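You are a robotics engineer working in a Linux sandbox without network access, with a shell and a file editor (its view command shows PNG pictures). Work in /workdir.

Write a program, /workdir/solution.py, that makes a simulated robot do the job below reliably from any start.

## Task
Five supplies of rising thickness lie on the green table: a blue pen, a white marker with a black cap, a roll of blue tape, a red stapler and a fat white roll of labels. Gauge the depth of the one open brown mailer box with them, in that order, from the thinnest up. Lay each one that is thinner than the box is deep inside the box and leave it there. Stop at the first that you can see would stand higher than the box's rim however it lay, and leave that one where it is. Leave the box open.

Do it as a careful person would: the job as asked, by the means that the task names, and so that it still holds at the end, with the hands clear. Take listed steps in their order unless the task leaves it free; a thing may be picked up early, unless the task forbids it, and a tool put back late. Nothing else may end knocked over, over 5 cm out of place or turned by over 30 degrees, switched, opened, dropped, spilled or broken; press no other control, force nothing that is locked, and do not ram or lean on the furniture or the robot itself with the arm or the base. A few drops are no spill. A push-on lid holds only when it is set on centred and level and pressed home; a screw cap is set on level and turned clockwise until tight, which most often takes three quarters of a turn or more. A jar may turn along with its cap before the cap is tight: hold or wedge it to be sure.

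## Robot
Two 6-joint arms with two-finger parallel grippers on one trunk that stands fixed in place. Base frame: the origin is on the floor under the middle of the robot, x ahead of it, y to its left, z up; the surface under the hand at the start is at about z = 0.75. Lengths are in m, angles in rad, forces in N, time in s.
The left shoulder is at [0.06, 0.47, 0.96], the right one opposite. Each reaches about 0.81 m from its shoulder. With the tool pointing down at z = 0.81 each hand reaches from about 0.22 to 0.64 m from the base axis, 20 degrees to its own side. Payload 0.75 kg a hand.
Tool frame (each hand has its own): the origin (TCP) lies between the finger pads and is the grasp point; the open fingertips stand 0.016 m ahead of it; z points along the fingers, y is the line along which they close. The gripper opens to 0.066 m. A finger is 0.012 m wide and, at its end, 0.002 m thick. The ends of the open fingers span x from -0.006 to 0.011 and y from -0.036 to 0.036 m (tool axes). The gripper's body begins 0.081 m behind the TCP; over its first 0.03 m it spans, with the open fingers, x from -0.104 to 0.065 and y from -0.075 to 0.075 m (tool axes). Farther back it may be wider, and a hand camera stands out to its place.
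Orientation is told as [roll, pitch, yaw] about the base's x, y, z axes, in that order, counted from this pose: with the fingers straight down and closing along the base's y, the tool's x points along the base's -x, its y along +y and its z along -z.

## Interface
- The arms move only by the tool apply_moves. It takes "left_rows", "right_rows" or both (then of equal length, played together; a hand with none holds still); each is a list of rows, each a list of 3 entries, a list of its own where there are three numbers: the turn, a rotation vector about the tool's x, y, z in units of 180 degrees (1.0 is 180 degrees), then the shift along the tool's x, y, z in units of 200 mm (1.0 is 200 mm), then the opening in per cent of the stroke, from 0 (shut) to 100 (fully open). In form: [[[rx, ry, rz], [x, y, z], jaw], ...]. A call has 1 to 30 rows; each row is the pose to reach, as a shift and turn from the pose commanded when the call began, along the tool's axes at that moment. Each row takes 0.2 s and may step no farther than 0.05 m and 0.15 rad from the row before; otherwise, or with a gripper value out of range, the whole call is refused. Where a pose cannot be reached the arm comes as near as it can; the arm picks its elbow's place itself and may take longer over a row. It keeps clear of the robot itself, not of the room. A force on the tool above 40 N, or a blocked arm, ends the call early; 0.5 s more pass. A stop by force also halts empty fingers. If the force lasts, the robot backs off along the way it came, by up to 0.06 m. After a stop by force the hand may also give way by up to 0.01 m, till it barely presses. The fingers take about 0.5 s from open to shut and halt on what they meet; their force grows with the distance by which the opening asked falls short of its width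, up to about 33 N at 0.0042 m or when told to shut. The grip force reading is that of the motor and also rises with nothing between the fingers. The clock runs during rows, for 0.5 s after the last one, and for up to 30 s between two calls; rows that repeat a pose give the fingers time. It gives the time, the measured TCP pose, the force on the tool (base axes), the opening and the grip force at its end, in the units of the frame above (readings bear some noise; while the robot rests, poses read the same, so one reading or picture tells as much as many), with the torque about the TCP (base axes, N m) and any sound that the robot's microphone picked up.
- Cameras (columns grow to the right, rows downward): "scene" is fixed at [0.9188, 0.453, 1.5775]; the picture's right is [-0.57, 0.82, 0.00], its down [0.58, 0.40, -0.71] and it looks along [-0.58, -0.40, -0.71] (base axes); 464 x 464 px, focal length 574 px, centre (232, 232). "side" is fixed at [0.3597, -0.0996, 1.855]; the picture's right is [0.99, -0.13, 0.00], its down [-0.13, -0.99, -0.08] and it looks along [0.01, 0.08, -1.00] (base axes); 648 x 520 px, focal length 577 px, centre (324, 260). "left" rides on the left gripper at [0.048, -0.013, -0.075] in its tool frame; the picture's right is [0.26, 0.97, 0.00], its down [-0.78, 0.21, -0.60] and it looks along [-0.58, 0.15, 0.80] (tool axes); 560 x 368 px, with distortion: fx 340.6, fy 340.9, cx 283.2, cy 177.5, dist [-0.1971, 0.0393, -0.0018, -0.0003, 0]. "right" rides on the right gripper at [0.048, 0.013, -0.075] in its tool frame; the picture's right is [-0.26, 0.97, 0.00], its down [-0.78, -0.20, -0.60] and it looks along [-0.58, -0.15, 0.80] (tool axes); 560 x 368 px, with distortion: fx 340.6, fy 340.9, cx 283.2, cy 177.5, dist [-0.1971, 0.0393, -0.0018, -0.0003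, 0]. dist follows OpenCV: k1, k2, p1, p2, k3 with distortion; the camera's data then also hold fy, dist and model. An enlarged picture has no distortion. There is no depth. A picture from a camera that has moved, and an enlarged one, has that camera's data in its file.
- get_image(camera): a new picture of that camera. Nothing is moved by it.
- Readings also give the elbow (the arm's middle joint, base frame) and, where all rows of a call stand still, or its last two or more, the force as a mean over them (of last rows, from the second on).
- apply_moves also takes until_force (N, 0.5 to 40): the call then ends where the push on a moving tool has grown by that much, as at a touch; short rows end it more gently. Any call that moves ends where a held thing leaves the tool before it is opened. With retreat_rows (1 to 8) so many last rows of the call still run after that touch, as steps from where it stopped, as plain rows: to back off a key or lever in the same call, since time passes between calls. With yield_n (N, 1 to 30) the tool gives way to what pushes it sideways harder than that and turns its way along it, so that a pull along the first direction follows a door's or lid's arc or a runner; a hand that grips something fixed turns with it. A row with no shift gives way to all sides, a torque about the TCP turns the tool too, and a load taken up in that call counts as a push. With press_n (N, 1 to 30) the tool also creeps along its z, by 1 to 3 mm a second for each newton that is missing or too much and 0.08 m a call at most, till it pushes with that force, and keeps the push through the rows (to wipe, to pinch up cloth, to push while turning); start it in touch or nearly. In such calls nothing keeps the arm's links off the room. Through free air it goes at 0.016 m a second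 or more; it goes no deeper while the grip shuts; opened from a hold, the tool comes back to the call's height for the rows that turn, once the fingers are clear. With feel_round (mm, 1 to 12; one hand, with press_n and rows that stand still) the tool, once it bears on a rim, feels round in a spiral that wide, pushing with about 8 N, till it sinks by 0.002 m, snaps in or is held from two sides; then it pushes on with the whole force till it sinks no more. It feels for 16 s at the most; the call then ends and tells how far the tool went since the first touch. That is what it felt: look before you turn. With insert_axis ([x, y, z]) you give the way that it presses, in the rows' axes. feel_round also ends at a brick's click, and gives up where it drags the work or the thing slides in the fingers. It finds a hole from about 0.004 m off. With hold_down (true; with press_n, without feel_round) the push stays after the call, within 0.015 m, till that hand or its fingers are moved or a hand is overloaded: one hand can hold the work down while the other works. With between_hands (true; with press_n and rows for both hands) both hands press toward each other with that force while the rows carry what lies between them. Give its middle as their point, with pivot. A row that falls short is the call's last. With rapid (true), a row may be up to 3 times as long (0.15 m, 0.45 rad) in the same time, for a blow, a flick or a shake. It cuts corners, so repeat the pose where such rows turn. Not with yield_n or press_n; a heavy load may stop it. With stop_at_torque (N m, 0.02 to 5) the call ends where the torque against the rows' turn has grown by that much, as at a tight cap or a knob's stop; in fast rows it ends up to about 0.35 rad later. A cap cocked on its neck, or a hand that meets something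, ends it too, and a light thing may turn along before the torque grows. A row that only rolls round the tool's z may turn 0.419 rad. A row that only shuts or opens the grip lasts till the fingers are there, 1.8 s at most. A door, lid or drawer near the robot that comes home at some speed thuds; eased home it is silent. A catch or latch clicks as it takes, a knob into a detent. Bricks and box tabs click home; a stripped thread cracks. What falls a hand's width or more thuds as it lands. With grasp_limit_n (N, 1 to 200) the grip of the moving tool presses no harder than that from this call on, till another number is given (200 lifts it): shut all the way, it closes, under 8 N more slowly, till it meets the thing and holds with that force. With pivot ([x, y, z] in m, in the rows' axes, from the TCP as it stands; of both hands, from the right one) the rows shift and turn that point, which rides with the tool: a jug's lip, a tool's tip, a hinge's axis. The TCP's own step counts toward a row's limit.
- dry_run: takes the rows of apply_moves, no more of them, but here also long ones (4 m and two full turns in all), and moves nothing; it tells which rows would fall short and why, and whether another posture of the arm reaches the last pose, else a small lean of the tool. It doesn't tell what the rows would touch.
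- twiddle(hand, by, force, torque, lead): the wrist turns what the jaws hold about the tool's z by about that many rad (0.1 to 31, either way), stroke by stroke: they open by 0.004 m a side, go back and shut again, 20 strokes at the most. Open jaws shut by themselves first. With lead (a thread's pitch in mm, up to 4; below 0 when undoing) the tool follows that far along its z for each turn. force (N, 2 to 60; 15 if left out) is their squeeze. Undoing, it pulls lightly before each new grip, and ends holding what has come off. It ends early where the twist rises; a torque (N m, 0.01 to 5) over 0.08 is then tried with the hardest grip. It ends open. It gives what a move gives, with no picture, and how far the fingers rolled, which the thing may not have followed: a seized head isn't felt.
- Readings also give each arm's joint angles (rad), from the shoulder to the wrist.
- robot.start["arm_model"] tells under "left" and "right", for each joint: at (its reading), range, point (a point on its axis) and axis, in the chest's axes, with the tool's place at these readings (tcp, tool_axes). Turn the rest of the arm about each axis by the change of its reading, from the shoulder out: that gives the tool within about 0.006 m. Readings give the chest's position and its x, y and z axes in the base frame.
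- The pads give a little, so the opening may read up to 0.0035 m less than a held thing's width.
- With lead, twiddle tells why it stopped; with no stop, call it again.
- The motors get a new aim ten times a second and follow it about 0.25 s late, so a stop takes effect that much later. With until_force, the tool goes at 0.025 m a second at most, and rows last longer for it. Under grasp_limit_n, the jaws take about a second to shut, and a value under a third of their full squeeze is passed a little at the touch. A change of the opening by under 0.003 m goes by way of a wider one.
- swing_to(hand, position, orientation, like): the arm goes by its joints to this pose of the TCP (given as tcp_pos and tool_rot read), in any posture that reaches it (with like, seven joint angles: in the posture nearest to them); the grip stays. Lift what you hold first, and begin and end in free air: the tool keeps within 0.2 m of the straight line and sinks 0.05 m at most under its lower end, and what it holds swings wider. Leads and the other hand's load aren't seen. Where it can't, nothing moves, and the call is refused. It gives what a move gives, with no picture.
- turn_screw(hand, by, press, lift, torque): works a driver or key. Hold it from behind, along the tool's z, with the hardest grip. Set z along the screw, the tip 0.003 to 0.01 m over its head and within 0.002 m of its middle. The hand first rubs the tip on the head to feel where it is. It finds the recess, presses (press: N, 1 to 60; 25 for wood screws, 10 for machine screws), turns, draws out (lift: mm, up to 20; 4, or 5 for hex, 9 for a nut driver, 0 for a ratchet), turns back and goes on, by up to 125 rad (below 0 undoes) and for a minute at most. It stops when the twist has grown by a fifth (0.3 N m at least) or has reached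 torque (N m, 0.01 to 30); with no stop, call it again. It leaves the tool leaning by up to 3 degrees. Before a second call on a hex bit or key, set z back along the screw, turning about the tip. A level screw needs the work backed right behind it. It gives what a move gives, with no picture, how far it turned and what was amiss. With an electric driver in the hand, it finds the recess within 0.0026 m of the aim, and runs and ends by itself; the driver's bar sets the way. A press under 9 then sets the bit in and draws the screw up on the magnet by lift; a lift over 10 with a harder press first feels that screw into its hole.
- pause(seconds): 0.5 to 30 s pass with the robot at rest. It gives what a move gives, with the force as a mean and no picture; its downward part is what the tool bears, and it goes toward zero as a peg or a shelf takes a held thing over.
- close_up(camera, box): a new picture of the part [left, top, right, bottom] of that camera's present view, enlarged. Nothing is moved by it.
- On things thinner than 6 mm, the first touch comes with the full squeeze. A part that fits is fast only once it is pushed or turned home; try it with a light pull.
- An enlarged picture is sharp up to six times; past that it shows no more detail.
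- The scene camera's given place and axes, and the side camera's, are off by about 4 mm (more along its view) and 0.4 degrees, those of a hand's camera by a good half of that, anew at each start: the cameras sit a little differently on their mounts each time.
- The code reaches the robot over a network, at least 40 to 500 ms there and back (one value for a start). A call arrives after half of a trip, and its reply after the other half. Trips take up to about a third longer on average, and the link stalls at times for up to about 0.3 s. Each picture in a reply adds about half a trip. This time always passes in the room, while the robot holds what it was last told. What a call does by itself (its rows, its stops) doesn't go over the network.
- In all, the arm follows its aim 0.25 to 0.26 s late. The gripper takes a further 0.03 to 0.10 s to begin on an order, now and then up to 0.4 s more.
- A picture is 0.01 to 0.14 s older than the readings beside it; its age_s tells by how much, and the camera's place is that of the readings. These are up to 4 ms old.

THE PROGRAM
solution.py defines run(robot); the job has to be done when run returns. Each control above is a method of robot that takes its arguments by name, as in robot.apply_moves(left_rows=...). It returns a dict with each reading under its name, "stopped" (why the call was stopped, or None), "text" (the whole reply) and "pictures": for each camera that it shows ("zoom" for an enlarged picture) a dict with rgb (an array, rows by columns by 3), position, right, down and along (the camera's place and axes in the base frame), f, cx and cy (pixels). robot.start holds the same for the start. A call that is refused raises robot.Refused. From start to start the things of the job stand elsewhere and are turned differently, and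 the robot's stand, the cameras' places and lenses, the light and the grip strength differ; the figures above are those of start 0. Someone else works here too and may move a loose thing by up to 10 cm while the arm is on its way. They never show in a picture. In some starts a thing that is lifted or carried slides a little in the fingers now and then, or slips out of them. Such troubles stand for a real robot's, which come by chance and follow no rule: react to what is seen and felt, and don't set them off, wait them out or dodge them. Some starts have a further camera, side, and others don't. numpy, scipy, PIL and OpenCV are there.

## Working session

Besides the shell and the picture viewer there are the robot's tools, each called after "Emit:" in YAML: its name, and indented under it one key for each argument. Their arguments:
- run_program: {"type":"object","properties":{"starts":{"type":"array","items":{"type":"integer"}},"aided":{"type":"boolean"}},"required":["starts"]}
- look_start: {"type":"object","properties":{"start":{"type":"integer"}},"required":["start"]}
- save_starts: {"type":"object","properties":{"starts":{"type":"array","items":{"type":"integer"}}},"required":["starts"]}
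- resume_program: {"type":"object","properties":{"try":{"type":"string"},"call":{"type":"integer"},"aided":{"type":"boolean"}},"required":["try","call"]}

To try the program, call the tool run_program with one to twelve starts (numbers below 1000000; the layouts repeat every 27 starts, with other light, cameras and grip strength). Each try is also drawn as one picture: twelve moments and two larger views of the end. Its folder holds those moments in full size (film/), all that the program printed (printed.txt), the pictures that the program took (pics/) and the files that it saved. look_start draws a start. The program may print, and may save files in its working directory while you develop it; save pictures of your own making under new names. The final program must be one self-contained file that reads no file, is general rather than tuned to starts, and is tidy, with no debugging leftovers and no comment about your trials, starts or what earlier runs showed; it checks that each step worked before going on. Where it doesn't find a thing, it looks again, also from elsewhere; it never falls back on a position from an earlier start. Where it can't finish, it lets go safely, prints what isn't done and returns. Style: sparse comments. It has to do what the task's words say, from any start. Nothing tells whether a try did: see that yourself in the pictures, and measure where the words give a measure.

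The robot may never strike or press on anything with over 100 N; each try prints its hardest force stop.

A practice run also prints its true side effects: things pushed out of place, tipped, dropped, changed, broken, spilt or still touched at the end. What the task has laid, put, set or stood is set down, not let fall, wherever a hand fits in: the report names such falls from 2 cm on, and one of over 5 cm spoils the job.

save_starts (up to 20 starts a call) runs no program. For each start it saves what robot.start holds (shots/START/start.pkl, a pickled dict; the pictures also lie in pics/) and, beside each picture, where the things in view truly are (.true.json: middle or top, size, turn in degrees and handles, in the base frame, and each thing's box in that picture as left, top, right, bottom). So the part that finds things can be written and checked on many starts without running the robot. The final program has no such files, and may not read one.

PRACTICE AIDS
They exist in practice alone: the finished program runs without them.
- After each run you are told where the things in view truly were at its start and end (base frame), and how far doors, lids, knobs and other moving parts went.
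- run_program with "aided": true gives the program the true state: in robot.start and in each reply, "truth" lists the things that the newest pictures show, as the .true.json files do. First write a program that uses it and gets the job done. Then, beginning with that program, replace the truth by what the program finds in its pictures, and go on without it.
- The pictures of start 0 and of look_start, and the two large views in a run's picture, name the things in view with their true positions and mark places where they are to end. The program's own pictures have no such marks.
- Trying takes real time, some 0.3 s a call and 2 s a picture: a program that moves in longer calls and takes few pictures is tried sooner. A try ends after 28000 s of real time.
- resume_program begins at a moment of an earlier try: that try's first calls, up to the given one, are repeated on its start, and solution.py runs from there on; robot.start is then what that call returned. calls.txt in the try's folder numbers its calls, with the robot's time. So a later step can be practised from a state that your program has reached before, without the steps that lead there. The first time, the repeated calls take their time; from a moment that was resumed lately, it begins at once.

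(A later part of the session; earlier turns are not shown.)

```bash
cd /workdir && cat src/f_job.py
```

```text
# ---------------------------------------------------------------- the job

ATTEMPTS, LOOKS = 12, 40
GRIPPED = {"pen": (0.006, 0.014), "marker": (0.012, 0.021), "tape": (0.012, 0.024), "stapler": (0.027, 0.043)}
SEARCH = World.CELLS[20:120:6, 40:281:6]


def state_of(pose):
    p, R = pose
    return np.array([p[0], p[1], math.atan2(R[1, 0], R[0, 0]), p[2]])


class Job:
    def __init__(self, robot):
        self.robot, self.rng, self.world = robot, np.random.default_rng(0), World()
        self.arms = {hand: Arm(robot, self.world, hand, self.rng) for hand in SIDE}
        self.planner = Planner(self.world, self.rng)
        self.gains = {camera: white_balance(p["rgb"]) for camera, p in robot.start["pictures"].items()}
        self.fixed = [camera for camera in TRUST if camera in self.gains]
        self.depth = self.box_score = None
        self.misses, self.hints, self.looks = [], [], LOOKS
        self.carry = self.site = self.trying = None

    def view(self, camera, reply=None):
        reply = reply or self.robot.get_image(camera=camera)
        return View(camera, reply["pictures"][camera], self.world.reading, self.gains[camera])

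    def find_box(self, views, keep=False):
        """Tells whether the box has moved; with keep, an estimate that still fits stays as it is."""
        old = self.world.box
        fit = locate_box(views, self.rng, old)
        if old and fit[2] < 0.7 * self.box_score:
            fit = max(fit, locate_box(views, self.rng), key=lambda found: found[2])
        box, depth, score = fit
        moved = not old or norm(np.vstack(box.parts()) - np.vstack(old.parts())).max() > 0.025
        DEBUG("box", np.round(box.state[:2], 3), np.degrees(box.state[2:]).round(1), round(depth, 4), round(score, 2), moved, CHECK("box", box.state))
        if keep and (not moved or score < 0.6 * self.box_score):
            return False
        self.world.box, self.depth = box, self.depth or depth
        if not keep:
            self.box_score = score
        return moved

    def missed(self, name, x):
        """How often the hand has not found the thing there."""
        return sum(norm(x[:2] - at[:2]) < 0.025 for other, at in self.misses if other == name)

    def belief(self, name, x):
        """What earlier looks say for or against the thing lying there."""
        value = -0.1 * self.missed(name, x) ** 2
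        if name in self.world.things:
            value += 0.2 * math.exp(-(norm(x[:2] - self.world.things[name][0][:2]) / 0.04) ** 2)
        return value

    def spot(self, views, names):
        """Looks for these things, the unmistakable ones first; returns those that were seen."""
        seen = set()
        for name in ("tape", "stapler", "labels", "marker", "pen"):
            if name in names:
                x, evidence = identify(name, views, self.rng, self.world.box, lambda x: self.belief(name, x))
                DEBUG("  spot", name, x if x is None else np.round(x, 3), round(evidence, 2), CHECK(name, x))
                if evidence > (0.45 if name in SPAN else 0.2):
                    self.world.things[name] = flat_pose(*x[:3], FLOOR if self.world.box.inset(x[:3]) > 0 else TABLE)
                    seen.add(name)
                elif x is not None:
                    self.hints.append(x[:2])
            if name in seen or name not in names:
                for view in views:
                    view.cover(outline(name, state_of(self.world.things[name])))
        return seen

    def survey(self, wanted):
        """Finds the box and the things with the arms out of the way."""
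        for arm in self.arms.values():
            arm.park()
        views = [self.view(camera) for camera in self.fixed]
        self.find_box(views)
        unseen = 1 - np.max([view.sees(SEARCH + 0.01 * UP, self.world.box) for view in views], 0)
        self.hints = []
        seen = self.spot(views, ORDER)
        map_table(self.world, views)
        self.search({name for name in ORDER if name not in seen and (name in wanted or name not in self.world.things)},
                    unseen)

    def search(self, missing, unseen):
        """Looks with the hand cameras: first where there was a hint, then where the fixed cameras are blind."""
        interest = (0.3 + unseen) * (self.world.lookup(self.world.clutter, SEARCH) > 0) * ramp(SEARCH[..., 0], 1, 0.3)
        self.hints += [self.world.things[name][0][:2] for name in missing & set(self.world.things)]
        fresh = 1
        for look in range(min(self.looks, 20)):
            if missing <= ({"labels"} if look > 3 else set()):
                break
            self.looks -= 1
            while self.hints:
                interest += 20 * np.exp(-(norm(SEARCH[..., :2] - self.hints.pop()) / 0.05) ** 2) * fresh
            target = SEARCH.reshape(-1, 3)[ndimage.gaussian_filter(interest, 2, mode="constant").argmax()]
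            hand, p, R = self.planner.lookout(target)
            DEBUG("  search", missing, target, hand)
            self.arms[OTHER[hand]].park()
            self.arms[hand].jaw = STROKE
            self.arms[hand].go(p, R)
            view = self.view(hand)
            near = norm(SEARCH - target)
            fresh = fresh * (near > 0.08)
            interest *= 1 - np.maximum(view.sees(SEARCH, self.world.box) * (near < 0.2), near < 0.08) * 0.9
            missing -= self.spot([view], missing)
        if missing - {"labels"}:
            raise Missing("not found: " + ", ".join(sorted(missing - {"labels"})))

    def follow(self, name, arm, reach):
        """Corrects the thing's pose by the hand camera; tells whether it is there."""
        expected = state_of(self.world.things[name])
        x, score, share = track(name, self.view(arm.hand), expected, reach, self.rng, self.world.box)
        DEBUG("  follow", name, np.round((x - expected) * (1000, 1000, 57.3, 1000), 1), round(score, 2), round(share, 2), CHECK(name, x))
        if score < np.clip(0.3 * share, 0.08, 0.18):
            return False
        self.world.things[name] = flat_pose(*x[:3], expected[3])
        return True

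    def in_box(self, name):
        balls = thing_spheres(name)
        return self.world.box.inset(placed(balls, self.world.things[name])).min() > -0.005

    def pick(self, name):
        carry, world = self.carry, self.world
        arm, depth = self.arms[hand_of(carry)], SIZE[name][2] - tip_height(name, carry)
        self.arms[OTHER[arm.hand]].park()
        arm.jaw, seen_at = OPEN[name], world.things[name][0]
        planned, R = pick_pose(name, carry, world.things[name])
        self.trying = planned, R
        arm.go(arm.above(planned, R, depth + 0.025), R)
        if not self.follow(name, arm, 0.035) and not self.missed(name, seen_at):
            self.misses.append((name, seen_at))
            raise Change(f"the {name} is not where it was seen")
        p, R = pick_pose(name, carry, world.things[name])
        if norm(p - planned) > 0.03:
            raise Change(f"the {name} has moved")
        arm.line(arm.above(p, R, depth + 0.02), R)
        short = arm.lower(p, R, 0.009 if name == "pen" else 0.002)
        if short < 0.012:
            arm.grip(0)
        DEBUG("  width", arm.width, "short", round(short * 1000, 1))
        low, high = GRIPPED[name]
        if not low < arm.width < high:
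            self.misses.append((name, seen_at))
            raise Trouble(f"the fingers did not get the {name}")
        meant = invert(grip_pose(name, carry))
        held, off, _, score = in_hand(name, self.view(arm.hand), arm.pose, meant, self.rng, False)
        if score > 0.2 and abs(off) > 0.02:
            raise Trouble(f"the {name} was gripped at the wrong place")
        carry[RELAY], arm.load = 0, (name, held if score > 0.2 else meant)
        self.misses = []
        arm.rise(0.035)

    def check_hold(self, name, arm):
        if arm.width < GRIPPED[name][0] - 0.002:
            arm.load = None
            raise Change(f"the {name} slipped out of the fingers")

    def lay(self, name, arm, insist=False):
        self.check_hold(name, arm)
        (p, R), _, rest, sink = laying(name, self.carry, self.site)
        self.trying = p, R
        DEBUG("  lay at", np.round(state_of(rest), 3), "sink", round(float(sink), 3))
        arm.go(arm.above(p, R, 0.1), R)
        self.check_hold(name, arm)
        if not insist and self.find_box([self.view(camera) for camera in self.fixed], keep=True):
            raise Change("the box has moved")
        *_, swing, score = in_hand(name, self.view(arm.hand), arm.pose, arm.load[1], self.rng, True)
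        DEBUG("  swing", round(swing, 2), round(score, 2), "planned slope", round(self.carry[SLOPE], 2), CHECK(name, state_of(rest)))
        if abs(swing) > SWUNG and score > 0.15 and not insist:
            arm.unswing(p, R, swing, rest[0][2])
        else:
            arm.go(arm.above(p, R, 0.03), R)
        # The box is light: fingers that bear on its floor as they open would drag it along.
        boxed = rest[0][2] > TABLE
        short = arm.lower(p + 0.004 * UP, R, 0, 0.004) if boxed else arm.lower(p, R, 0.004)
        self.check_hold(name, arm)
        if short > 0.015 and not insist:
            raise Trouble(f"the {name} met something before it was down")
        DEBUG("  before release", arm.width, self.robot.get_image(camera=arm.hand) and CHECK(name, state_of(rest)))
        arm.load, self.world.things[name] = None, rest
        arm.grip(WIDTH[name] + LET_GO)
        arm.rise(SIZE[name][2] - tip_height(name, self.carry) + 0.012)
        return self.follow(name, arm, 0.035) and self.in_box(name)

    def holder(self):
        return next((arm for arm in self.arms.values() if arm.load), None)

    def recover(self):
        """Opens empty fingers and lifts a low hand clear."""
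        for arm in self.arms.values():
            with suppress(Trouble):
                if arm.load:
                    self.check_hold(arm.load[0], arm)
            with suppress(Trouble):
                if not arm.load and arm.jaw == 0:
                    arm.grip(min(arm.width + 0.03, STROKE))
                if arm.pose[0][2] < RIM:
                    arm.rise(min(RIM + 0.015 - arm.pose[0][2], 0.06))

    def stow(self, names):
        """Brings the first of these things into the box; tells whether it is seen lying there."""
        name, setbacks = names[0], 0
        for _ in range(ATTEMPTS):
            try:
                arm, self.trying = self.holder(), None
                if arm:
                    setbacks += 1
                    self.carry, self.site = (self.planner.replan(names, self.carry) if setbacks % 3
                                             else self.planner.onto_table(name, held=self.carry))
                else:
                    self.survey([name])
                    if self.in_box(name):
                        return True
                    carry, self.site = self.planner.plan(names)
                    self.carry = carry.copy()
                    self.pick(name)
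                if self.lay(name, self.holder()):
                    return True
            except Trouble as trouble:
                if isinstance(trouble, Missing) and not self.looks:
                    break
                print(f"Trying again: {trouble}.")
                if self.trying and not isinstance(trouble, Change):
                    self.planner.failures.append(self.trying)
                self.recover()
        return False

    def work(self):
        """Returns what is not done."""
        self.find_box([self.view(camera, self.robot.start) for camera in self.gains])
        fitting = list(takewhile(lambda name: min(SIZE[name]) < self.depth and name in SPAN, ORDER))
        print(f"The box is {self.depth * 1000:.0f} mm deep: it takes the {', '.join(fitting)}.")
        for k in range(len(fitting)):
            DEBUG("=====", fitting[k])
            if not self.stow(fitting[k:]):
                return fitting[k:]
        self.survey([])
        return [name for name in fitting if not self.in_box(name)]

    def finish(self):
        """Sets down what is still held and takes the hands away."""
        for _ in range(4):
            try:
                arm = self.holder()
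                if arm:
                    self.carry, self.site = self.planner.onto_table(arm.load[0], held=self.carry)
                    self.lay(arm.load[0], arm, insist=True)
                for arm in self.arms.values():
                    arm.park()
                return
            except Trouble:
                self.recover()


def run(robot):
    job = Job(robot)
    try:
        left_out = job.work()
        print("Not done: not in the box: " + ", ".join(left_out) if left_out else "Done.")
    except Trouble as trouble:
        print(f"Not done: {trouble}.")
    finally:
        job.finish()
```

```bash
cd /workdir && cat src/d_see.py
```

```text
# ---------------------------------------------------------------- pictures

BLUE, RED, WHITE, BLACK, GREEN, CARD, GLARE = range(7)


def ramp(x, low, high):
    return np.clip((x - low) / (high - low), 0, 1)


def white_balance(rgb):
    pixels, gain = rgb[::3, ::3].reshape(-1, 3) + 1.0, np.ones(3)
    for limit in (0.3, 0.15):
        even = pixels * gain
        grey = (np.ptp(even, axis=1) < limit * even.max(1)) & (pixels.max(1) < 245) & (pixels.min(1) > 25)
        if grey.mean() > 0.02:
            gain = np.median(pixels[grey, 1:2] / pixels[grey], 0)
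    return np.clip(gain, 0.87, 1.17)


def colours(rgb, gain):
    """How much each pixel is of each colour class, from 0 to 1."""
    r, g, b = np.moveaxis(cv2.GaussianBlur(rgb * gain.astype(np.float32), (0, 0), 0.6), -1, 0)
    top = np.maximum.reduce([r, g, b])
    warm, yellow = (r - g) / (top + 8), (np.minimum(r, g) - b) / (top + 8)
    bright = ramp(rgb.astype(np.float32), 235, 250)
    brown = np.maximum(ramp(warm, 0.04, 0.09), bright[..., 0])
    green = (1 - brown) * ramp(yellow, 0.1, 0.24)
    card = brown * ramp(warm, 0.45, 0.35) * ramp(yellow, 0.07, 0.14)
    ground = green + card
    usual = np.average(top, weights=ground + 1e-4)
    light = (cv2.blur(top * ground, (61, 61)) + 0.15 * usual) / (cv2.blur(ground, (61, 61)) + 0.15)
    grey = ramp((top - np.minimum.reduce([r, g, b])) / (top + 30), 0.3, 0.16)
    return np.float32([ramp((b - r) / (top + 8), 0.08, 0.3) * ramp((b - g) / (top + 8), 0, 0.15),
                       ramp(warm * (1 + 1.5 * bright[..., 0]), 0.14, 0.3)
                       * ramp(yellow / (1 - 0.5 * bright[..., 0]), 0.12, 0.06),
                       grey * ramp(top / np.minimum(light, 140), 0.9, 1.4),
                       ramp(yellow, 0.3, 0.14) * ramp(abs(r - b) / (top + 30), 0.34, 0.18)
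                       * ramp(top / light, 1.0, 0.7),
                       green, card, bright[..., :2].min(-1)])


class View:
    """A picture without distortion, its colours, and the part of it that the arms leave in sight."""

    def __init__(self, camera, picture, reading, gain):
        self.camera, self.rgb, self.f = camera, picture["rgb"], picture["f"]
        self.eye = np.array(picture["position"], float)
        self.axes = np.array([picture[k] for k in ("right", "down", "along")], float).T
        self.centre = np.array([picture["cx"], picture["cy"]]) - 0.5
        self.clear = np.ones(self.rgb.shape[:2], np.float32)
        if "dist" in picture:
            lens = np.array([[self.f, 0, self.centre[0]], [0, picture["fy"], self.centre[1]], [0, 0, 1]])
            wide = lens.copy()
            wide[0, 0] = wide[1, 1] = self.f = 0.92 * self.f
            self.rgb, self.clear = (cv2.undistort(image, lens, np.array(picture["dist"]), None, wide)
                                    for image in (self.rgb, self.clear))
        self.frame = self.clear.copy()
        for hand in SIDE:
            self.hide_arm(hand, reading)
        self.colour, self.maps = colours(self.rgb, gain), {}
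        gleam = np.ones([int(np.clip(0.005 * self.f / (self.eye[2] - TABLE), 3, 15)) | 1] * 2)
        self.colour[BLACK] = cv2.morphologyEx(self.colour[BLACK], cv2.MORPH_CLOSE, gleam)

    def hide_arm(self, hand, reading):
        tool = tool_spheres(hand, reading[hand + "_gripper_width"])
        centres, radii = arm_spheres(hand, joints_of(reading, hand)[None], tool)
        if hand == self.camera:
            centres, radii = placed(tool[:FINGERS], pose_of(reading, hand))[None], tool[:FINGERS, 3] - 0.005
        for centre, radius in zip(centres[0], radii + 0.005):
            depth = (centre - self.eye) @ self.axes[:, 2]
            if depth > radius + 0.005:
                cv2.circle(self.clear, self.project(centre).round().astype(int).tolist(),
                           int(self.f * radius / depth), 0, -1)

    def cover(self, P):
        """Takes the outline of these points out of sight."""
        hull = cv2.convexHull(self.project(P).round().astype(np.int32))
        for image in (self.clear, *self.colour):
            cv2.fillConvexPoly(image, hull, 0)
            cv2.polylines(image, [hull], True, 0, 3)

    def sees(self, P, box):
        return self.read(self.clear, self.project(P)) * ~box.hides(P, self.eye)

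    def project(self, P):
        Q = (P - self.eye) @ self.axes
        return np.where(Q[..., 2:] > 0.01, Q[..., :2] / np.maximum(Q[..., 2:], 0.01) * self.f + self.centre, -99)

    @staticmethod
    def read(image, pixels):
        rows = pixels.reshape(-1, *pixels.shape[-2:]).astype(np.float32)
        values = [cv2.remap(image, rows[k:k + 30000], None, cv2.INTER_LINEAR) for k in range(0, len(rows), 30000)]
        return np.concatenate(values).reshape(pixels.shape[:-1] + image.shape[2:])

    def edges(self, colour, blur):
        """Strength and doubled direction of the edges in and around a colour."""
        if (colour, blur) not in self.maps:
            logs = cv2.GaussianBlur(np.log(self.rgb.astype(np.float32) + 20), (0, 0), 0.7)
            z = (((cv2.Sobel(logs, -1, 1, 0) + 1j * cv2.Sobel(logs, -1, 0, 1)) / 8) ** 2).mean(-1)
            faint = 0.045 if colour == CARD else 0.02
            z *= cv2.dilate(self.colour[colour], np.ones((5, 5))) * self.clear / (abs(z) + faint ** 2)
            self.maps[colour, blur] = cv2.GaussianBlur(np.float32(np.dstack([z.real, z.imag])), (0, 0), blur)
        return self.maps[colour, blur]

    def support(self, edges, P, ahead):
        """How well an edge runs from each point toward the point ahead of it."""
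        pixels = self.project(P)
        u, v = np.moveaxis(self.project(ahead) - pixels, -1, 0)
        found = self.read(edges, pixels)
        return (found[..., 0] * (v * v - u * u) - found[..., 1] * 2 * u * v) / (u * u + v * v + 0.05)


def climb(score, X, spread, rounds, rng, shrink=0.8):
    """Refines each row of X toward a peak of the score."""
    for k in range(rounds):
        Y = X[:, None] + rng.normal(size=(len(X), 32, X.shape[1])) * spread * shrink ** k
        Y[:, 0] = X
        best = np.argsort(-score(Y.reshape(-1, X.shape[1])).reshape(len(X), -1), 1)[:, :4]
        X = np.array([0.4, 0.3, 0.2, 0.1]) @ np.take_along_axis(Y, best[..., None], 1)
    return X, score(X)


def distinct(X, score, apart, count):
    """The best rows of x, y, yaw that differ from each other."""
    picks = []
    while len(picks) < count and np.isfinite(score.max()):
        picks.append(X[score.argmax()])
        alike = (norm(X[:, :2] - picks[-1][:2]) < apart) & (abs(wrap(X[:, 2] - picks[-1][2])) < 0.4)
        score = np.where(alike, -np.inf, score)
    return np.array(picks)


# ---------------------------------------------------------------- finding the things

# A contour sample: centre, tangent, outward direction, half sizes and rounding of its section, colour, weight.
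def rod(start, end, radius, colour, count, heights, half=(0, 0, 0), outer=(1, 1)):
    def at(x):
        return x, 0, np.interp(x, np.linspace(start, end, len(heights)), heights)

    rows = [(*at(x), 1, 0, 0, 0, s, 0, *half, radius, colour, 1)
            for x in np.linspace(start, end, 2 * count + 1)[1::2] for s in (-1, 1)]
    tall = radius + half[2]
    return rows + [(*np.add(at(x), (0, 0, tall * (1 - free))), 0, 1, 0, s, 0, 0, 0, 0, 0.7 * tall * free, 0, colour, 2)
                   for x, s, free in zip((start, end), (-1, 1), outer)]


def ring(radius, low, high, colour, count, outward=1):
    return [(radius * c, radius * s, (low + high) / 2, -s, c, 0, outward * c, outward * s, 0,
             0, 0, (high - low) / 2, 0, colour, 1)
            for c, s in ((math.cos(a), math.sin(a)) for a in np.arange(count) * 2 * math.pi / count)]


CONTOUR = {name: np.array(rows) for name, rows in {
    "pen": rod(-0.062, 0.02, 0.0048, BLUE, 8, [0.005], outer=(1, 0))
    + rod(0.02, 0.054, 0.005, BLACK, 2, [0.005], outer=(0, 1)),
    "marker": rod(-0.058, 0.021, 0.0083, WHITE, 6, [0.009], outer=(0, 0))
    + rod(0.021, 0.0675, 0.009, BLACK, 4, [0.009], outer=(0, 1))
    + rod(-0.0675, -0.058, 0.0083, BLACK, 1, [0.009], outer=(1, 0)),
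    "tape": ring(0.056, 0, 0.025, BLUE, 18) + ring(0.041, 0.025, 0.025, BLUE, 12, -1),
    "stapler": rod(-0.071, 0.069, 0.007, RED, 9, [0.046, 0.047, 0.044, 0.039, 0.033], (0, 0.009, 0.003))
    + [(x, 0, 0.004, -1, 0, 0, 0, 0, -1, 0, 0.018, 0.003, 0, BLACK, 1) for x in (-0.06, -0.04, 0, 0.04, 0.06)],
    "labels": ring(0.045, 0, 0.106, WHITE, 20) + ring(0.044, 0.106, 0.106, WHITE, 18)
    + [(0, 0, z, 0, 0, 1, s, s, 0, 0, 0, 0, 0.045, WHITE, 1) for z in (0.025, 0.055, 0.085) for s in (-1, 1)]}.items()}
# A point of one colour by which a thing is first noticed, and how wide the thing is there.
ANCHOR = {"pen": (BLUE, (-0.02, 0, 0.005), 0.01), "marker": (BLACK, (0.044, 0, 0.009), 0.018),
          "tape": (BLUE, (0.048, 0, 0.025), 0.016), "stapler": (RED, (0, 0, 0.044), 0.03),
          "labels": (WHITE, (0, 0, 0.09), 0.03)}
SWUNG = 0.7
TRUST = {"side": 1, "scene": 0.5}
GROUND = np.stack(np.meshgrid(np.arange(0.15, 0.9, 0.004), np.arange(-0.66, 0.66, 0.004), indexing="ij"), -1)


def poses_of(X):
    return X[:, [0, 1, 3]], turn(2, X[:, 2])


def contour(name, eye, poses):
    """Points of the thing's outline and their outward directions, for each pose."""
    model, (p, R) = CONTOUR[name], poses
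    rays = model[:, :3] - (eye - p)[:, None] @ R
    out = np.cross(model[:, 3:6], rays)
    out *= (np.sign((out * model[:, 6:9]).sum(-1)) / (norm(out) + 1e-9))[..., None]
    points = model[:, :3] + np.sign(out) * model[:, 9:12] + out * model[:, 12:13]
    R = np.swapaxes(R, 1, 2)
    return points @ R + p[:, None], out @ R


def match(name, view, poses, reaches, box=None):
    """Evidence for the thing at each pose (1 for all of its outline, below 0 for a clash) and its share in sight."""
    model = CONTOUR[name]
    tints, weights = model[:, 13], model[:, 14] / model[:, 14].sum()
    points, out = contour(name, view.eye, poses)
    total = 0
    for reach in reaches:
        inner, outer = view.project(points - reach * out), view.project(points + reach * out)
        fit = np.zeros(points.shape[:2])
        for colour in np.unique(tints).astype(int):
            mine = tints == colour
            fit[:, mine] = view.read(view.colour[colour], inner[:, mine])
            if name == "labels":
                edges = view.edges(WHITE, round(0.3 * reach * view.f / (view.eye[2] - TABLE), 1))
                on, within = (view.support(edges, P, P + 0.005 * model[:, 3:6])
                              for P in (points, points - (reach + 0.005) * out))
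                fit *= ramp(on - np.maximum(within, 0), 0, 0.5)
            else:
                fit[:, mine] *= 1 - view.read(view.colour[colour], outer[:, mine])
        if name not in BORE:
            sides = np.flatnonzero(model[:, 3] == 1).reshape(-1, 2)
            fit[:, sides] = 0.35 * fit[:, sides] + 0.65 * fit[:, sides].min(-1, keepdims=True)
        total = total + fit / len(reaches)
    seen = view.read(view.clear, inner) * view.read(view.clear, outer)
    if view.camera in SIDE and name != "labels":
        seen = seen * (1 - 0.8 * view.read(view.colour[GLARE], np.where((tints == WHITE)[:, None], outer, inner)))
        seen = np.maximum(seen, total * (tints != BLACK) * (view.read(view.frame, outer) > 0.99))
    if name == "stapler":
        seen[:, tints == BLACK] *= ramp(-(out[:, tints == BLACK] * poses[1][:, None, :, 2]).sum(-1), 0.15, 0.3)
    if box:
        seen = seen * ~box.hides(points, view.eye)
    return (seen * (total - 0.3)) @ weights / 0.7, seen @ weights


def best_fits(name, view, X, count, rng, box, doubt=lambda X: 0):
    """Refines the best of these rows of x, y, yaw, z; returns them, best first, with evidence and share in sight."""
    wide = min(0.4 * ANCHOR[name][2], 0.008)
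    score = np.concatenate([match(name, view, poses_of(X[k:k + 4000]), [wide])[0] for k in range(0, len(X), 4000)])
    X = distinct(X, score - doubt(X), 0.015, count)
    fine = max(0.0015, 1.3 * norm(X[0, [0, 1, 3]] - view.eye) / view.f)
    reaches = [min(fine, wide), wide]
    spread = np.array([0.004, 0.004, 0.07 * (name not in BORE), 0.003 * (view.camera in SIDE)])
    X, _ = climb(lambda Y: match(name, view, poses_of(Y), reaches)[0] - ((Y[:, 3] - TABLE) / 0.05) ** 2 - doubt(Y),
                 X, spread, 10, rng)
    score, share = match(name, view, poses_of(X), reaches, box)
    order = np.argsort(doubt(X) - score)
    return X[order], score[order], share[order]


def sight(name, view, rng, box):
    """Likely poses of a thing anywhere in one picture."""
    colour, anchor, width = ANCHOR[name]
    step = max(int(width / 0.012), 1)
    cells = GROUND[::step, ::step]
    P = np.dstack([cells, np.full(cells.shape[:2], TABLE + anchor[2])])
    tint = view.read(view.colour[colour] * view.clear, view.project(P))
    size = int(3.5 * width / 0.004 / step) | 1
    stands_out = tint if name == "labels" else cv2.blur(tint, (2, 2)) * 0.3 + tint * 0.7 - cv2.blur(tint, (size, size))
    stands_out[(P[..., 0] > 0.72) & (box.inset(P) < 0)] = 0
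    order = np.argsort(-stands_out, None)[:9000 if name == "labels" else 500]
    spots = P.reshape(-1, 3)[order[stands_out.flat[order] > 0.15]]
    if not len(spots):
        return []
    yaws = np.arange(0, 2 * math.pi, {"labels": 9, "tape": 0.25}.get(name, 0.15))
    feet = (spots[:, None] - turn(2, yaws) @ np.array(anchor)).reshape(-1, 3)
    X = np.c_[feet[:, :2], np.tile(yaws, len(spots)) * (name not in BORE), feet[:, 2]]
    X, score, _ = best_fits(name, view, X, 8, rng, box)
    return list(X[score > (0.1 if name == "labels" else 0.15)][:3])


def track(name, view, x, reach, rng, box):
    """The thing's pose near an expected one, the evidence for it, and the share of it that is in sight."""
    across, along = (np.linspace(-reach, reach, 2 * round(reach / step) + 1) for step in (0.003, 0.007))
    yaws = [0] if name in BORE else np.arange(-4, 5) * 2.5 * reach
    flips = [0, math.pi] if name == "stapler" and view.camera in TRUST else [0]
    a, b, yaw, flip = (grid.ravel() for grid in np.meshgrid(along, across, yaws, flips))
    X = x + np.c_[np.c_[a, b] @ turn(2, -x[2])[:2, :2], yaw + flip, 0 * a]
    fits = best_fits(name, view, X, 3, rng, box, lambda Y: 0.08 * (norm(Y[:, :2] - x[:2]) / reach) ** 2)
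    return [part[0] for part in fits]


def in_hand(name, view, tool, held, rng, settled):
    """A held thing's pose in the tool frame: how it was gripped or, once that is settled, how it has swung since."""
    def moved(X):
        R = turn(1, X[..., 3]) @ turn(2, X[..., 4])
        return compose((PINCH + X[..., :3], R), (held[0] - PINCH, held[1]))

    def score(X):
        return match(name, view, compose(tool, moved(X)), reaches)[0] - ((X / leeway) ** 2).sum(1)

    reaches = [0.0012, min(0.4 * ANCHOR[name][2], 0.008)]
    leeway = np.array([0.05, 0.006, 0.03, 8, 0.15] if settled else [0.1, 0.025, 0.025, 0.3, 0.4])
    spread = np.array([0.004, 0.0005, 0.002, 0.08, 0.01] if settled else [0.005, 0.0025, 0.002, 0.01, 0.03])
    X = np.outer(np.arange(-7, 8), [0, 0, 0, 0.25, 0] if settled else [0.007, 0, 0, 0, 0])
    X, value = climb(score, X, spread, 12, rng)
    x = X[np.argmax(value + 0.06 * (abs(X[:, 3]) < SWUNG))]
    DEBUG("   in hand", np.round(x * (1000, 1000, 1000, 1, 1), 2), np.round(value, 2))
    return moved(x), x[0], x[3], value.max()


def identify(name, views, rng, box, belief):
    """The pose on which the pictures agree best, and the evidence for it, to which belief(pose) adds."""
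    options = [(None, 0)]
    for guess in [x for view in views for x in sight(name, view, rng, box)]:
        X, scores, _ = map(np.array, zip(*(track(name, view, guess, 0.018, rng, box) for view in views)))
        weights = np.maximum(scores, 0.01) ** 2 * [TRUST.get(view.camera, 0.1) for view in views]
        x = X[weights.argmax()].copy()
        X[:, 2] = x[2] + wrap(X[:, 2] - x[2], math.pi)
        x[:3] = np.average(X[:, :3], 0, weights)
        options.append((x, scores.max() + 0.6 * (np.maximum(scores, -0.25).sum() - scores.max()) + belief(x)))
    return max(options, key=lambda option: option[1])


def outline(name, x):
    length, width, height = SIZE[name]
    flat = [(a * length / 2, b * width / 2) for a in (-1, 1) for b in (-1, 1)]
    if name in BORE:
        flat = turn(2, np.arange(16) * math.pi / 8)[:, :2, 0] * length / 2
    return placed(np.array([(a, b, z) for a, b in flat for z in (0, height)]), flat_pose(*x))


def signed_distance(mask):
    if not mask.any():
        return np.ones(mask.shape)
    return (ndimage.distance_transform_edt(~mask) - ndimage.distance_transform_edt(mask)) * World.CELL


def map_table(world, views):
    """Notes where the table is bare and where other goods lie on it."""
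    seen, green = np.zeros((2, *World.SHAPE), bool)
    for view in views:
        for part in world.box.parts():
            view.cover(part)
        pixels = view.project(World.CELLS)
        here = view.read(view.clear, pixels) > 0.99
        seen |= here
        green |= here & (cv2.blur(view.read(view.colour[GREEN], pixels), (3, 3)) > 0.55)
    green = ndimage.binary_opening(green, iterations=2)
    past_edge = np.maximum.accumulate(ndimage.maximum_filter1d(green, 41, 1), 0)
    goods = ndimage.binary_opening(seen & ~green & past_edge, iterations=5)
    near_things = np.zeros(World.SHAPE, bool)
    for name, pose in world.things.items():
        near_things |= thing_distance(name, local(World.CELLS, pose)) < 0.03
    world.clutter = signed_distance(goods & ~near_things)
    table = ndimage.binary_closing(green | near_things & past_edge, iterations=3)
    world.bare = -signed_distance(table)


# ---------------------------------------------------------------- finding the box

def along_lines(lines):
    """Points every few centimetres on the lines, and the lines' directions there."""
    rows = []
    for a, b in np.array(lines):
        count = round(norm(b - a) / 0.04)
        rows += [(a + t * (b - a), (b - a) / norm(b - a)) for t in (np.arange(count) + 0.5) / count]
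    return np.array(rows)


BODY_EDGES = along_lines(
    [((s * x, -y, z), (s * x, y, z)) for s in (-1, 1)
     for x, y, z in ((0.176, 0.15, RIM), (0.162, 0.14, RIM), (0.162, 0.14, FLOOR), (0.176, 0.15, TABLE))]
    + [((-0.162, y, z), (0.162, y, z)) for y, z in ((-0.146, RIM), (-0.1405, RIM), (-0.1405, FLOOR), (-0.146, TABLE),
                                                    (0.1405, FLOOR), (0.151, TABLE), (0.143, RIM))])
LID_EDGES = along_lines(
    [((-0.18, 0.38, 0), (0.18, 0.38, 0))]
    + [line for s in (-1, 1) for line in (((s * 0.17, 0, 0), (s * 0.17, 0.3, 0)),
                                          ((s * 0.168, 0.03, 0.066), (s * 0.168, 0.26, 0.066)),
                                          ((s * 0.18, 0.305, 0), (s * 0.18, 0.375, 0)))])
BODY_FACES = np.array([(x, y, z) for x in (-0.145, 0, 0.145) for y in (-0.125, 0, 0.125) for z in (FLOOR, RIM)])
LID_FACES = np.array([(x, y, 0) for x in (-0.15, -0.05, 0.05, 0.15) for y in (0.08, 0.17, 0.26, 0.36)])


def box_points(X, body, lid):
    """Model points in the base frame, for rows of x, y, yaw, lid angle and extra height of the rim."""
    rise = X[:, 4, None, None] * UP
    points = np.concatenate([body + rise * (body[:, 2:] > RIM - 0.01),
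                             lid @ np.swapaxes(lid_axes(X[:, 3]), 1, 2) + HINGE + rise], 1)
    return points @ turn(2, -X[:, 2]) + X[:, None, [0, 1, 1]] * (1, 1, 0)


def box_match(view, edges, X, use=slice(None)):
    """Edge support, summed over the chosen model points, and how much of the box's faces is not cardboard."""
    support = view.support(edges, *(box_points(X, *(e[:, 0] + t * e[:, 1] for e in (BODY_EDGES, LID_EDGES)))[:, use]
                                    for t in (0, 0.005)))
    other = view.read((1 - view.colour[CARD]) * view.clear, view.project(box_points(X, BODY_FACES, LID_FACES)))
    return support.sum(1) / 100 - 0.6 * other.mean(1)


def box_in_sight(view, x):
    return ~Box(*x[:4]).hides(box_points(x[None, :5], BODY_EDGES[:, 0], LID_EDGES[:, 0])[0], view.eye)


def fit_box(view, X, rng):
    """Refines guesses of the box in one picture; returns them with their scores."""
    rough, sharp = view.edges(CARD, 2.5), view.edges(CARD, 0.6)
    fitted = []
    for x in X:
        for edges, spread in ((rough, (0.008, 0.008, 0.04, 0, 0)), (sharp, (0.003, 0.003, 0.012, 0.012, 0))):
            use = box_in_sight(view, x)
            (x,), (score,) = climb(lambda Y: box_match(view, edges, Y, use), x[None], np.array(spread), 10, rng)
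        fitted.append((*x, score))
    return np.array(fitted)


def guess_box(views, rng):
    def scorer(blur, gain, use):
        edges = [view.edges(CARD, blur) * gain for view in views]
        return lambda X: sum(box_match(view, e, X, use) for view, e in zip(views, edges))

    grid = np.meshgrid(np.arange(0.4, 0.85, 0.016), np.arange(-0.3, 0.3, 0.016), np.arange(64) * math.pi / 32,
                       [OPEN_LID], [0])
    X = np.stack(grid, -1).reshape(-1, 5)
    X = distinct(X, np.concatenate(list(map(scorer(3.5, 3, slice(0, None, 3)), np.array_split(X, 30)))), 0.025, 80)
    X, score = climb(scorer(1.5, 1, slice(None)), X, np.array([0.01, 0.01, 0.05, 0, 0]), 8, rng)
    return distinct(X, score, 0.012, 12)


def locate_box(views, rng, known=None):
    """The box's place, lid angle and depth as all pictures together show them, and the score of that."""
    fixed = [view for view in views if view.camera not in SIDE]
    X = guess_box(fixed, rng) if known is None else np.array([[*known.state, 0], [*known.state[:3], 3.05, 0]])
    for jitter in (0.008, 0):
        fits = np.array([fit_box(view, X, rng) for view in views])
        scores = fits[..., 5] - (norm(fits[..., :2] - np.median(fits[:len(fixed), :, :2], 0)) / 0.1) ** 2
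        best = np.average(scores, 0, [1 if view in fixed else 0.5 for view in views]).argmax()
        fits = fits[:len(fixed), best]
        weights = np.maximum(fits[:, 5], 0.01) ** 2 * [TRUST[view.camera] for view in fixed]
        x = np.average(fits[:, :5], 0, weights)
        X = np.vstack([fits[:, :5], x + rng.normal(size=(7, 5)) * jitter * (1, 1, 2, 1, 0)])
        views = fixed
    depths = [climb(lambda Y: box_match(view, view.edges(CARD, 0.6), Y, box_in_sight(view, fit)) - (Y[:, 4] / 0.03) ** 2,
                    fit[None, :5], np.array([0.001, 0.001, 0.003, 0.003, 0.003]), 10, rng)[0][0, 4]
              for view, fit in zip(fixed, fits)]
    x[3] += 0.6 * (OPEN_LID - x[3]) * (abs(x[3] - OPEN_LID) < 0.06)
    return Box(*x[:4]), RIM - FLOOR + np.average(depths, 0, weights), fits[:, 5].max()
```

```bash
cd /workdir && cat src/x_debug.py show.sh brief.sh t_plan.py lib.py; ls runs; ls shots; diff src_017/e_arm.py src/e_arm.py | head -150
```

```text
import pickle, time, traceback
TRUE = {}
T0 = time.process_time()
NAMES = {'pen': 'pen', 'marker': 'marker pen', 'tape': 'masking tape', 'stapler': 'stapler', 'labels': 'label roll'}
import builtins
def DEBUG(*a):
    with open('log.txt', 'a') as f: builtins.print(*a, file=f)
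def print(*a): DEBUG(*a); builtins.print(*a)
def CHECK(name, x):
    if x is None or not TRUE: return ''
    if name == 'box':
        t = TRUE.get('top')
        if not t: return ''
        return f"| err {np.round((x[:2]-t['top'][:2])*1000)} {math.degrees(wrap(x[2]-math.radians(t['yaw']))):.1f} lid {TRUE.get('mailer box lid',{}).get('now')}"
    t = TRUE.get(NAMES[name])
    if not t: return '| no truth'
    return f"| err {np.round((x[:2]-t['centre'][:2])*1000)} {0 if name in BORE else math.degrees(wrap(x[2]-math.radians(t['yaw']))):.0f} tilt {t.get('tilt')} z {t.get('foot_top_z')}"
class Spy:
    def __init__(self, robot):
        self.r, self.Refused, self.n = robot, robot.Refused, 0
        self.start = robot.start
        if NO_SIDE: self.start = {**robot.start, 'pictures': {c: p for c, p in robot.start['pictures'].items() if c != 'side'}}
        self.note(robot.start, 'start')
    def note(self, reply, tag):
        for t in reply.get('truth') or []:
            if t['name'] != 'mailer box lid' or (t['now'] > 50 and t['centre'][0] < 0.95 and abs(t['centre'][1]) < 0.45): TRUE['top' if t['name'] == 'mailer box' and 'top' in t else t['name']] = t
        if tag:
            light = {k: v for k, v in {**(JOB[0].world.reading if JOB else {}), **reply}.items() if k != 'pictures'}
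            light['pictures'] = {c: {k: v for k, v in p.items() if k != 'rgb'} for c, p in reply['pictures'].items()}
            light['all'] = dict(TRUE)
            if JOB: light['things'], light['box'] = dict(JOB[0].world.things), JOB[0].world.box and JOB[0].world.box.state
            pickle.dump(light, open(f'r{self.n:03d}_{tag}.pkl', 'wb'))
    def __getattr__(self, name):
        def call(**k):
            self.n += 1
            reply = getattr(self.r, name)(**k)
            self.note(reply, k.get('camera'))
            if name != 'get_image':
                for l in reply['text'].split('\n'):
                    if not l.startswith(('left_', 'right_', 't:', 'chest', 'stops so', 'truth')) and 'joints allow' not in l: DEBUG('   TEXT', self.n, l[:300])
            if name == 'get_image': DEBUG(f"      [{self.n} {k['camera']} t={JOB[0].world.reading['t']:.0f} cpu={time.process_time()-T0:.0f}]")
            return reply
        return call
JOB = []
_init = Job.__init__
def init(self, robot): _init(self, robot); JOB.append(self)
Job.__init__ = init
_run = run
def run(robot):
    np.set_printoptions(suppress=True, linewidth=200)
    _run(Spy(robot))
NO_SIDE = False
grep -v -E "^(left_|right_|chest|t:|stops|.*joints allow)" $1/log.txt | cut -c1-190
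for d in "$@"; do echo "== $d"; grep -E "Trying|Done|Not done|Traceback|Error|unswing" $d/log.txt | cut -c1-150; grep -E "^  swing" $d/log.txt | awk '{ if ($2>0.25 || $2<-0.25) print }'; grep "^go" $d/log.txt | tr -d '[]' | awk '{ if (m=="" || $4<m) m=$4 } END {print "min room", m}'; done
from lib import *
import lib
VERBOSE[0]=False
rng=np.random.default_rng(0)
for s in [int(a) for a in sys.argv[1:]]:
    W=World(); W.box=truebox(s); T=truth(s)
    for n in ORDER:
        if NAMES[n] in T: W.things[n]=flat_pose(*T[NAMES[n]]['centre'][:2],math.radians(T[NAMES[n]]['yaw']))
    V=views(s); map_table(W,[V['side'],V['scene']])
    for h in SIDE: W.set_arm(h,inverse(h,np.array([0.05,0.2*SIDE[h],0.97]),turn(2,-SIDE[h]*1.57)@DOWN)[0])
    P=Planner(W,rng); t=time.time(); names=list(ORDER[:4]); print('==',s,np.degrees(W.box.state[2]).round())
    for k,n in enumerate(names):
        Y,site=P.plan(names[k:])
        X=P.plans[n]; h=hand_of(X); tool,pose,rest,sink=laying(n,X,P.site()); q,ok=inverse(h,*tool)
        C,r=arm_spheres(h,q[None],tool_spheres(h,WIDTH[n]+LET_GO)); Q=local(C[0],W.box.pose); Q[:,0]=abs(Q[:,0])
        a=(Box.body_distance(Q)-r).min(); b=(Box.lid_distance(Q,W.box.state[3])-r).min()
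        B=thing_spheres(n); gap=(placed(B,pose)[:,2]-B[:,3]).min()-FLOOR; near=(W.loose_distance(placed(B,rest),(n,))-B[:,3]).min()
        pc=P.pick_cost(n,Y[None],W.things[n])[0]
        print(f'{n:8s}{h:6s} wall {a*1e3:3.0f} lid {b*1e3:3.0f} sink {sink*1e3:3.0f} gap {gap*1e3:2.0f} near {near*1e3:3.0f} e {q[2]:.2f} val {P.values[n]:5.2f} lv {int(X[LEVEL]>0)} u {X[ALONG]*1000:3.0f} lean {X[LEAN]:5.2f} sl {X[SLOPE]:5.2f} ro {X[ROLL]:5.2f} | pick {pc:5.2f} tilt {Y[TILT]:5.2f} {"RELAY" if X[RELAY]>0 else ""}',flush=True)
        W.things[n]=rest
    print('   time',round(time.time()-t))
from dev import *
import time
exec(''.join(open(f'/workdir/src/{n}.py').read() for n in ('a_kin','b_world','c_plan','d_see','e_arm','f_job')))
VERBOSE=[True]
def DEBUG(*a):
    if VERBOSE[0]: print(*a,flush=True)
def CHECK(*a): return ''
np.set_printoptions(precision=3,suppress=True,linewidth=200)
NAMES={'pen':'pen','marker':'marker pen','tape':'masking tape','stapler':'stapler','labels':'label roll'}
def views(s):
    d=start(s); return {c:View(c,p,d,white_balance(p['rgb'])) for c,p in d['pictures'].items()}
def truebox(s):
    T=truth(s);t=T['mailer box_top']; return Box(*t['top'][:2],math.radians(t['yaw']),math.radians(T.get('mailer box lid',{'now':112.2})['now']))
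def drawfit(name,v,x,size=330,label='',cls=True):
    P,out=contour(name,v.eye,poses_of(x[None])); uv=v.project(P[0]); c=(uv.min(0)+uv.max(0))/2; h=max(np.ptp(uv,axis=0).max()*.7,25); k=size/2/h
    M=np.array([[k,0,size/2-k*c[0]],[0,k,size/2-k*c[1]]]); w=lambda im:cv2.warpAffine(im,M,(size,size),flags=cv2.INTER_LINEAR)
    pal=np.array([(255,60,0),(0,0,255),(255,255,255),(200,0,200),(0,110,0),(0,90,130)],float)
    a=w((v.rgb[:,:,::-1]*(.6+.4*v.clear[...,None])).astype(np.uint8)); b=w(np.einsum('khw,kc->hwc',v.colour[:6],pal).clip(0,255).astype(np.uint8))
    for im in(a,b):
        for p in uv: cv2.circle(im,tuple(((p-c)*k+size/2).round().astype(int).tolist()),2,(0,255,255),-1)
    cv2.putText(a,label,(4,14),0,.5,(255,255,0),1)
    return [a,b] if cls else [a]
_truth=truth; _pool={}
def truth(s):
    if not _pool:
        for k in starts(): _pool.setdefault(k%27,{}).update(_truth(k))
    return {**_pool[s%27],**_truth(s)}
def drawbox(v,x,k=2,c=(255,0,0),im=None):
    if im is None: im=cv2.resize(v.rgb[:,:,::-1],None,fx=k,fy=k,interpolation=cv2.INTER_CUBIC)
    x=np.r_[x,0][:5]; P=box_points(x[None],BODY_EDGES[:,0],LID_EDGES[:,0])[0]; P=P[~Box(*x[:4]).hides(P,v.eye)]
    for p in v.project(P): cv2.circle(im,tuple(((p+.5)*k).round().astype(int).tolist()),2,c,-1)
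    return im
def runpic(run,n):
    F=sorted(glob.glob(f'{run}/r*.pkl'))[1:]; P=[f for f in sorted(glob.glob(f'{run}/pics/*.png')) if '/000_' not in f]
    k=[int(os.path.basename(f)[1:4]) for f in F].index(n); assert F[k].split('_')[-1][:-4]==P[k].split('_')[-1][:-4]
    return F[k],P[k]
def runview(run,n):
    f,g=runpic(run,n); d=pickle.load(open(f,'rb')); c=f.split('_')[-1][:-4]
    p=dict(d['pictures'][c]); p['rgb']=cv2.imread(g)[:,:,::-1].copy()
    return View(c,p,d,white_balance(cv2.imread(f'{run}/pics/000_{c}.png')[:,:,::-1])),d
003_start0
004_start13
005_start12
005_start13
005_start15
007_start0
007_start12
008_start17
008_start3
008_start9
009_start0
009_start1
009_start2
009_start4
010_start0
010_start1
011_start0
012_start0
012_start1
012_start2
012_start4
013_start10
013_start12
013_start13
013_start14
013_start15
013_start16
013_start20
013_start26
013_start5
013_start6
013_start7
013_start8
014_start17
014_start18
014_start19
014_start21
014_start22
014_start23
014_start24
014_start25
014_start3
014_start9
015_start0
016_start0
017_start0
017_start19
017_start25
017_start3
017_start9
018_start3
019_start3
020_start3
021_start3
0
1
10
100003
1001
12
13
14
15
16
17
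18
19
2
20
20011
21
22
23
234567
24
25
2503
26
27
28
29
3
30
31
32
33
33333
345679
35
36
37
39
4
45002
456790
5
56789
567891
6
678902
7
70001
7777
789013
8
88888
890124
9
901235
999999
17,22c17,53
< def lead(q, way):
<     """How far each joint's aim must lie past its goal to overcome weight and friction."""
<     reach = UPPER * math.sin(q[1] + CRANK) + FORE * math.sin(q[1] + q[2])
<     shoulder_sag = 0.004 + 0.035 * reach
<     sag = np.array([0, shoulder_sag + 0.002, 0.01, 0, 0, 0])
<     return way * np.array([0.003, shoulder_sag, 0.008, 0.005, 0.005, 0.006]) - sag
---
> STRETCHED = 1.0
> WEIGHT = {"tape": 0.7, "stapler": 2.3}
> 
> 
> def strokes(path, way, paces):
>     """Joint goals along a path, each with the way its joints last turned and its pace, in separate strokes.
> 
>     On a stretched arm, friction reads as enough force to halt it if shoulder and elbow turn opposite ways.
>     There they take turns instead, in short strokes up and down during which both push the same way.
>     """
>     goal, parts = path[0], [[]]
>     for k, (q, pace) in enumerate(zip(path[1:], paces), 2):
>         turned = np.clip(way + (q - goal) / 0.003, -1, 1)
>         if q[2] < STRETCHED:
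>             down = 1 if way[1] > 0 else -1
>             due = down * (q - goal)[1:3] * (0.7, 0.4)
>             if due.min() < -(0.0003 if due.max() <= 0 else 0.003 if down > 0 or k == len(path) else 0.011):
>                 down = -down
>             turned[1:3] = down
>             if (way[1:3] != down).any():
>                 parts.append([(goal, np.r_[way[0], down, down, way[3:]], 0.022)])
>             q = np.r_[q[0], down * np.maximum(down * q[1:3], down * goal[1:3]), q[3:]]
>         goal, way = q, turned
>         parts[-1].append((goal, way, pace))
>     return [[np.array(column) for column in zip(*part)] for part in parts if part]
> 
> 
> def spaced(hand, start, aims, paces):
>     """Tool poses for rows that lead from a pose through these joint aims, each within its pace."""
>     aims = np.vstack([inverse(hand, *start)[0], aims])
>     P, R = forward(hand, np.concatenate([np.linspace(a, b, 9)[1:] for a, b in zip(aims, aims[1:])]))
>     shifts = norm(np.diff(P, axis=0, prepend=start[0][None]))
>     turns = norm(rotvec(np.swapaxes(np.concatenate([start[1][None], R[:-1]]), 1, 2) @ R))
>     pace = np.repeat(paces, 8)
>     rows = np.cumsum(np.maximum(shifts / pace, turns / np.minimum(5 * pace, 0.12)))
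>     picks = np.searchsorted(rows, np.linspace(0, rows[-1], int(rows[-1]) + 2)[1:-1]).tolist() + [-1]
>     return [(P[k], R[k]) for k in picks]
38a70,78
>     def lead(self, q, way):
>         """How far each joint's aim must lie past its goal to overcome weight and friction."""
>         reach = UPPER * np.sin(q[:, 1] + CRANK) + FORE * np.sin(q[:, 1] + q[:, 2])
>         weight = WEIGHT.get(self.load and self.load[0], 0)
>         friction = np.tile([0.003, 0.004, 0.008, 0.005, 0.005, 0.006], (len(q), 1))
>         friction[:, 1] += (0.035 + 0.003 * weight) * reach
>         sag = np.outer(0.006 + (0.035 + 0.009 * weight) * reach, np.eye(6)[1]) + (0.01 + 0.002 * weight) * np.eye(6)[2]
>         return way * friction - sag
> 
40,44c80,85
<         """Makes the commanded pose known by commanding the measured one."""
<         self.aim, self.goal, self.way = self.pose, self.q, np.zeros(6)
<         with suppress(self.robot.Refused):
<             self.take(self.robot.swing_to(hand=self.hand, position=self.reading[self.hand + "_tcp_pos"],
<                                           orientation=self.reading[self.hand + "_tool_rot"],
---
>         """Makes the commanded pose known by commanding one in which the arm stays as it is."""
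>         self.goal, self.way = self.q, np.zeros(6)
>         p, R = forward(self.hand, self.q + self.lead(self.q[None], 0)[0])
>         try:
>             self.take(self.robot.swing_to(hand=self.hand, position=p.tolist(),
>                                           orientation=Rotation.from_matrix(R @ DOWN).as_euler("xyz").tolist(),
45a87,89
>             self.aim = self.pose if self.reading["stopped"] else (p, R)
>         except self.robot.Refused:
>             self.aim = self.pose
72,85c116,120
<         aims = []
<         for q in path:
<             self.way = np.clip(self.way + (q - self.goal) / 0.003, -1, 1)
<             self.goal = q
<             aims.append(q + lead(q, self.way))
<         aims = np.vstack([inverse(self.hand, *self.aim)[0], aims])
<         fine = np.concatenate([np.linspace(a, b, 9)[1:] for a, b in zip(aims, aims[1:])])
<         P, R = forward(self.hand, fine)
<         P, R = np.vstack([self.aim[0], P]), np.concatenate([self.aim[1][None], R])
<         pace = np.repeat(np.broadcast_to(pace, len(path)), 8)
<         rows = np.cumsum(np.maximum(norm(np.diff(P, axis=0)) / pace,
<                                     norm(rotvec(np.swapaxes(R[:-1], 1, 2) @ R[1:])) / np.minimum(5 * pace, 0.12)))
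<         picks = np.searchsorted(rows, np.linspace(0, rows[-1], int(rows[-1]) + 2)[1:-1]).tolist() + [len(rows) - 1]
<         self.send([(P[k + 1], R[k + 1]) for k in picks])
---
>         poses = [self.aim]
>         for goals, ways, paces in strokes(np.vstack([self.goal, path]), self.way, np.broadcast_to(pace, len(path))):
>             poses += spaced(self.hand, poses[-1], goals + self.lead(goals, ways), paces)
>             self.goal, self.way = goals[-1], ways[-1]
>         self.send(poses[1:])
146c181,183
<         heights, pushes = [], []
---
>         outward = p - HAND * R[:, 2] - shoulder(self.hand)
>         slant = max(0.05 - outward[2] / norm(outward), 0) * (self.goal[2] < STRETCHED)
>         up, heights, pushes = UP + slant * outward / norm(outward), [], []
149c186
<             self.line(p + aim * UP, R)
---
>             self.line(p + aim * up, R)
159c196
<             self.line(self.pose[0] + back_off * UP, self.pose[1])
---
>             self.line(self.pose[0] + back_off * up, self.pose[1])
161c198
<             self.play(self.q[None], 0.03)
---
>             self.send(spaced(self.hand, self.aim, self.q + self.lead(self.q[None], 0), 0.03))
```

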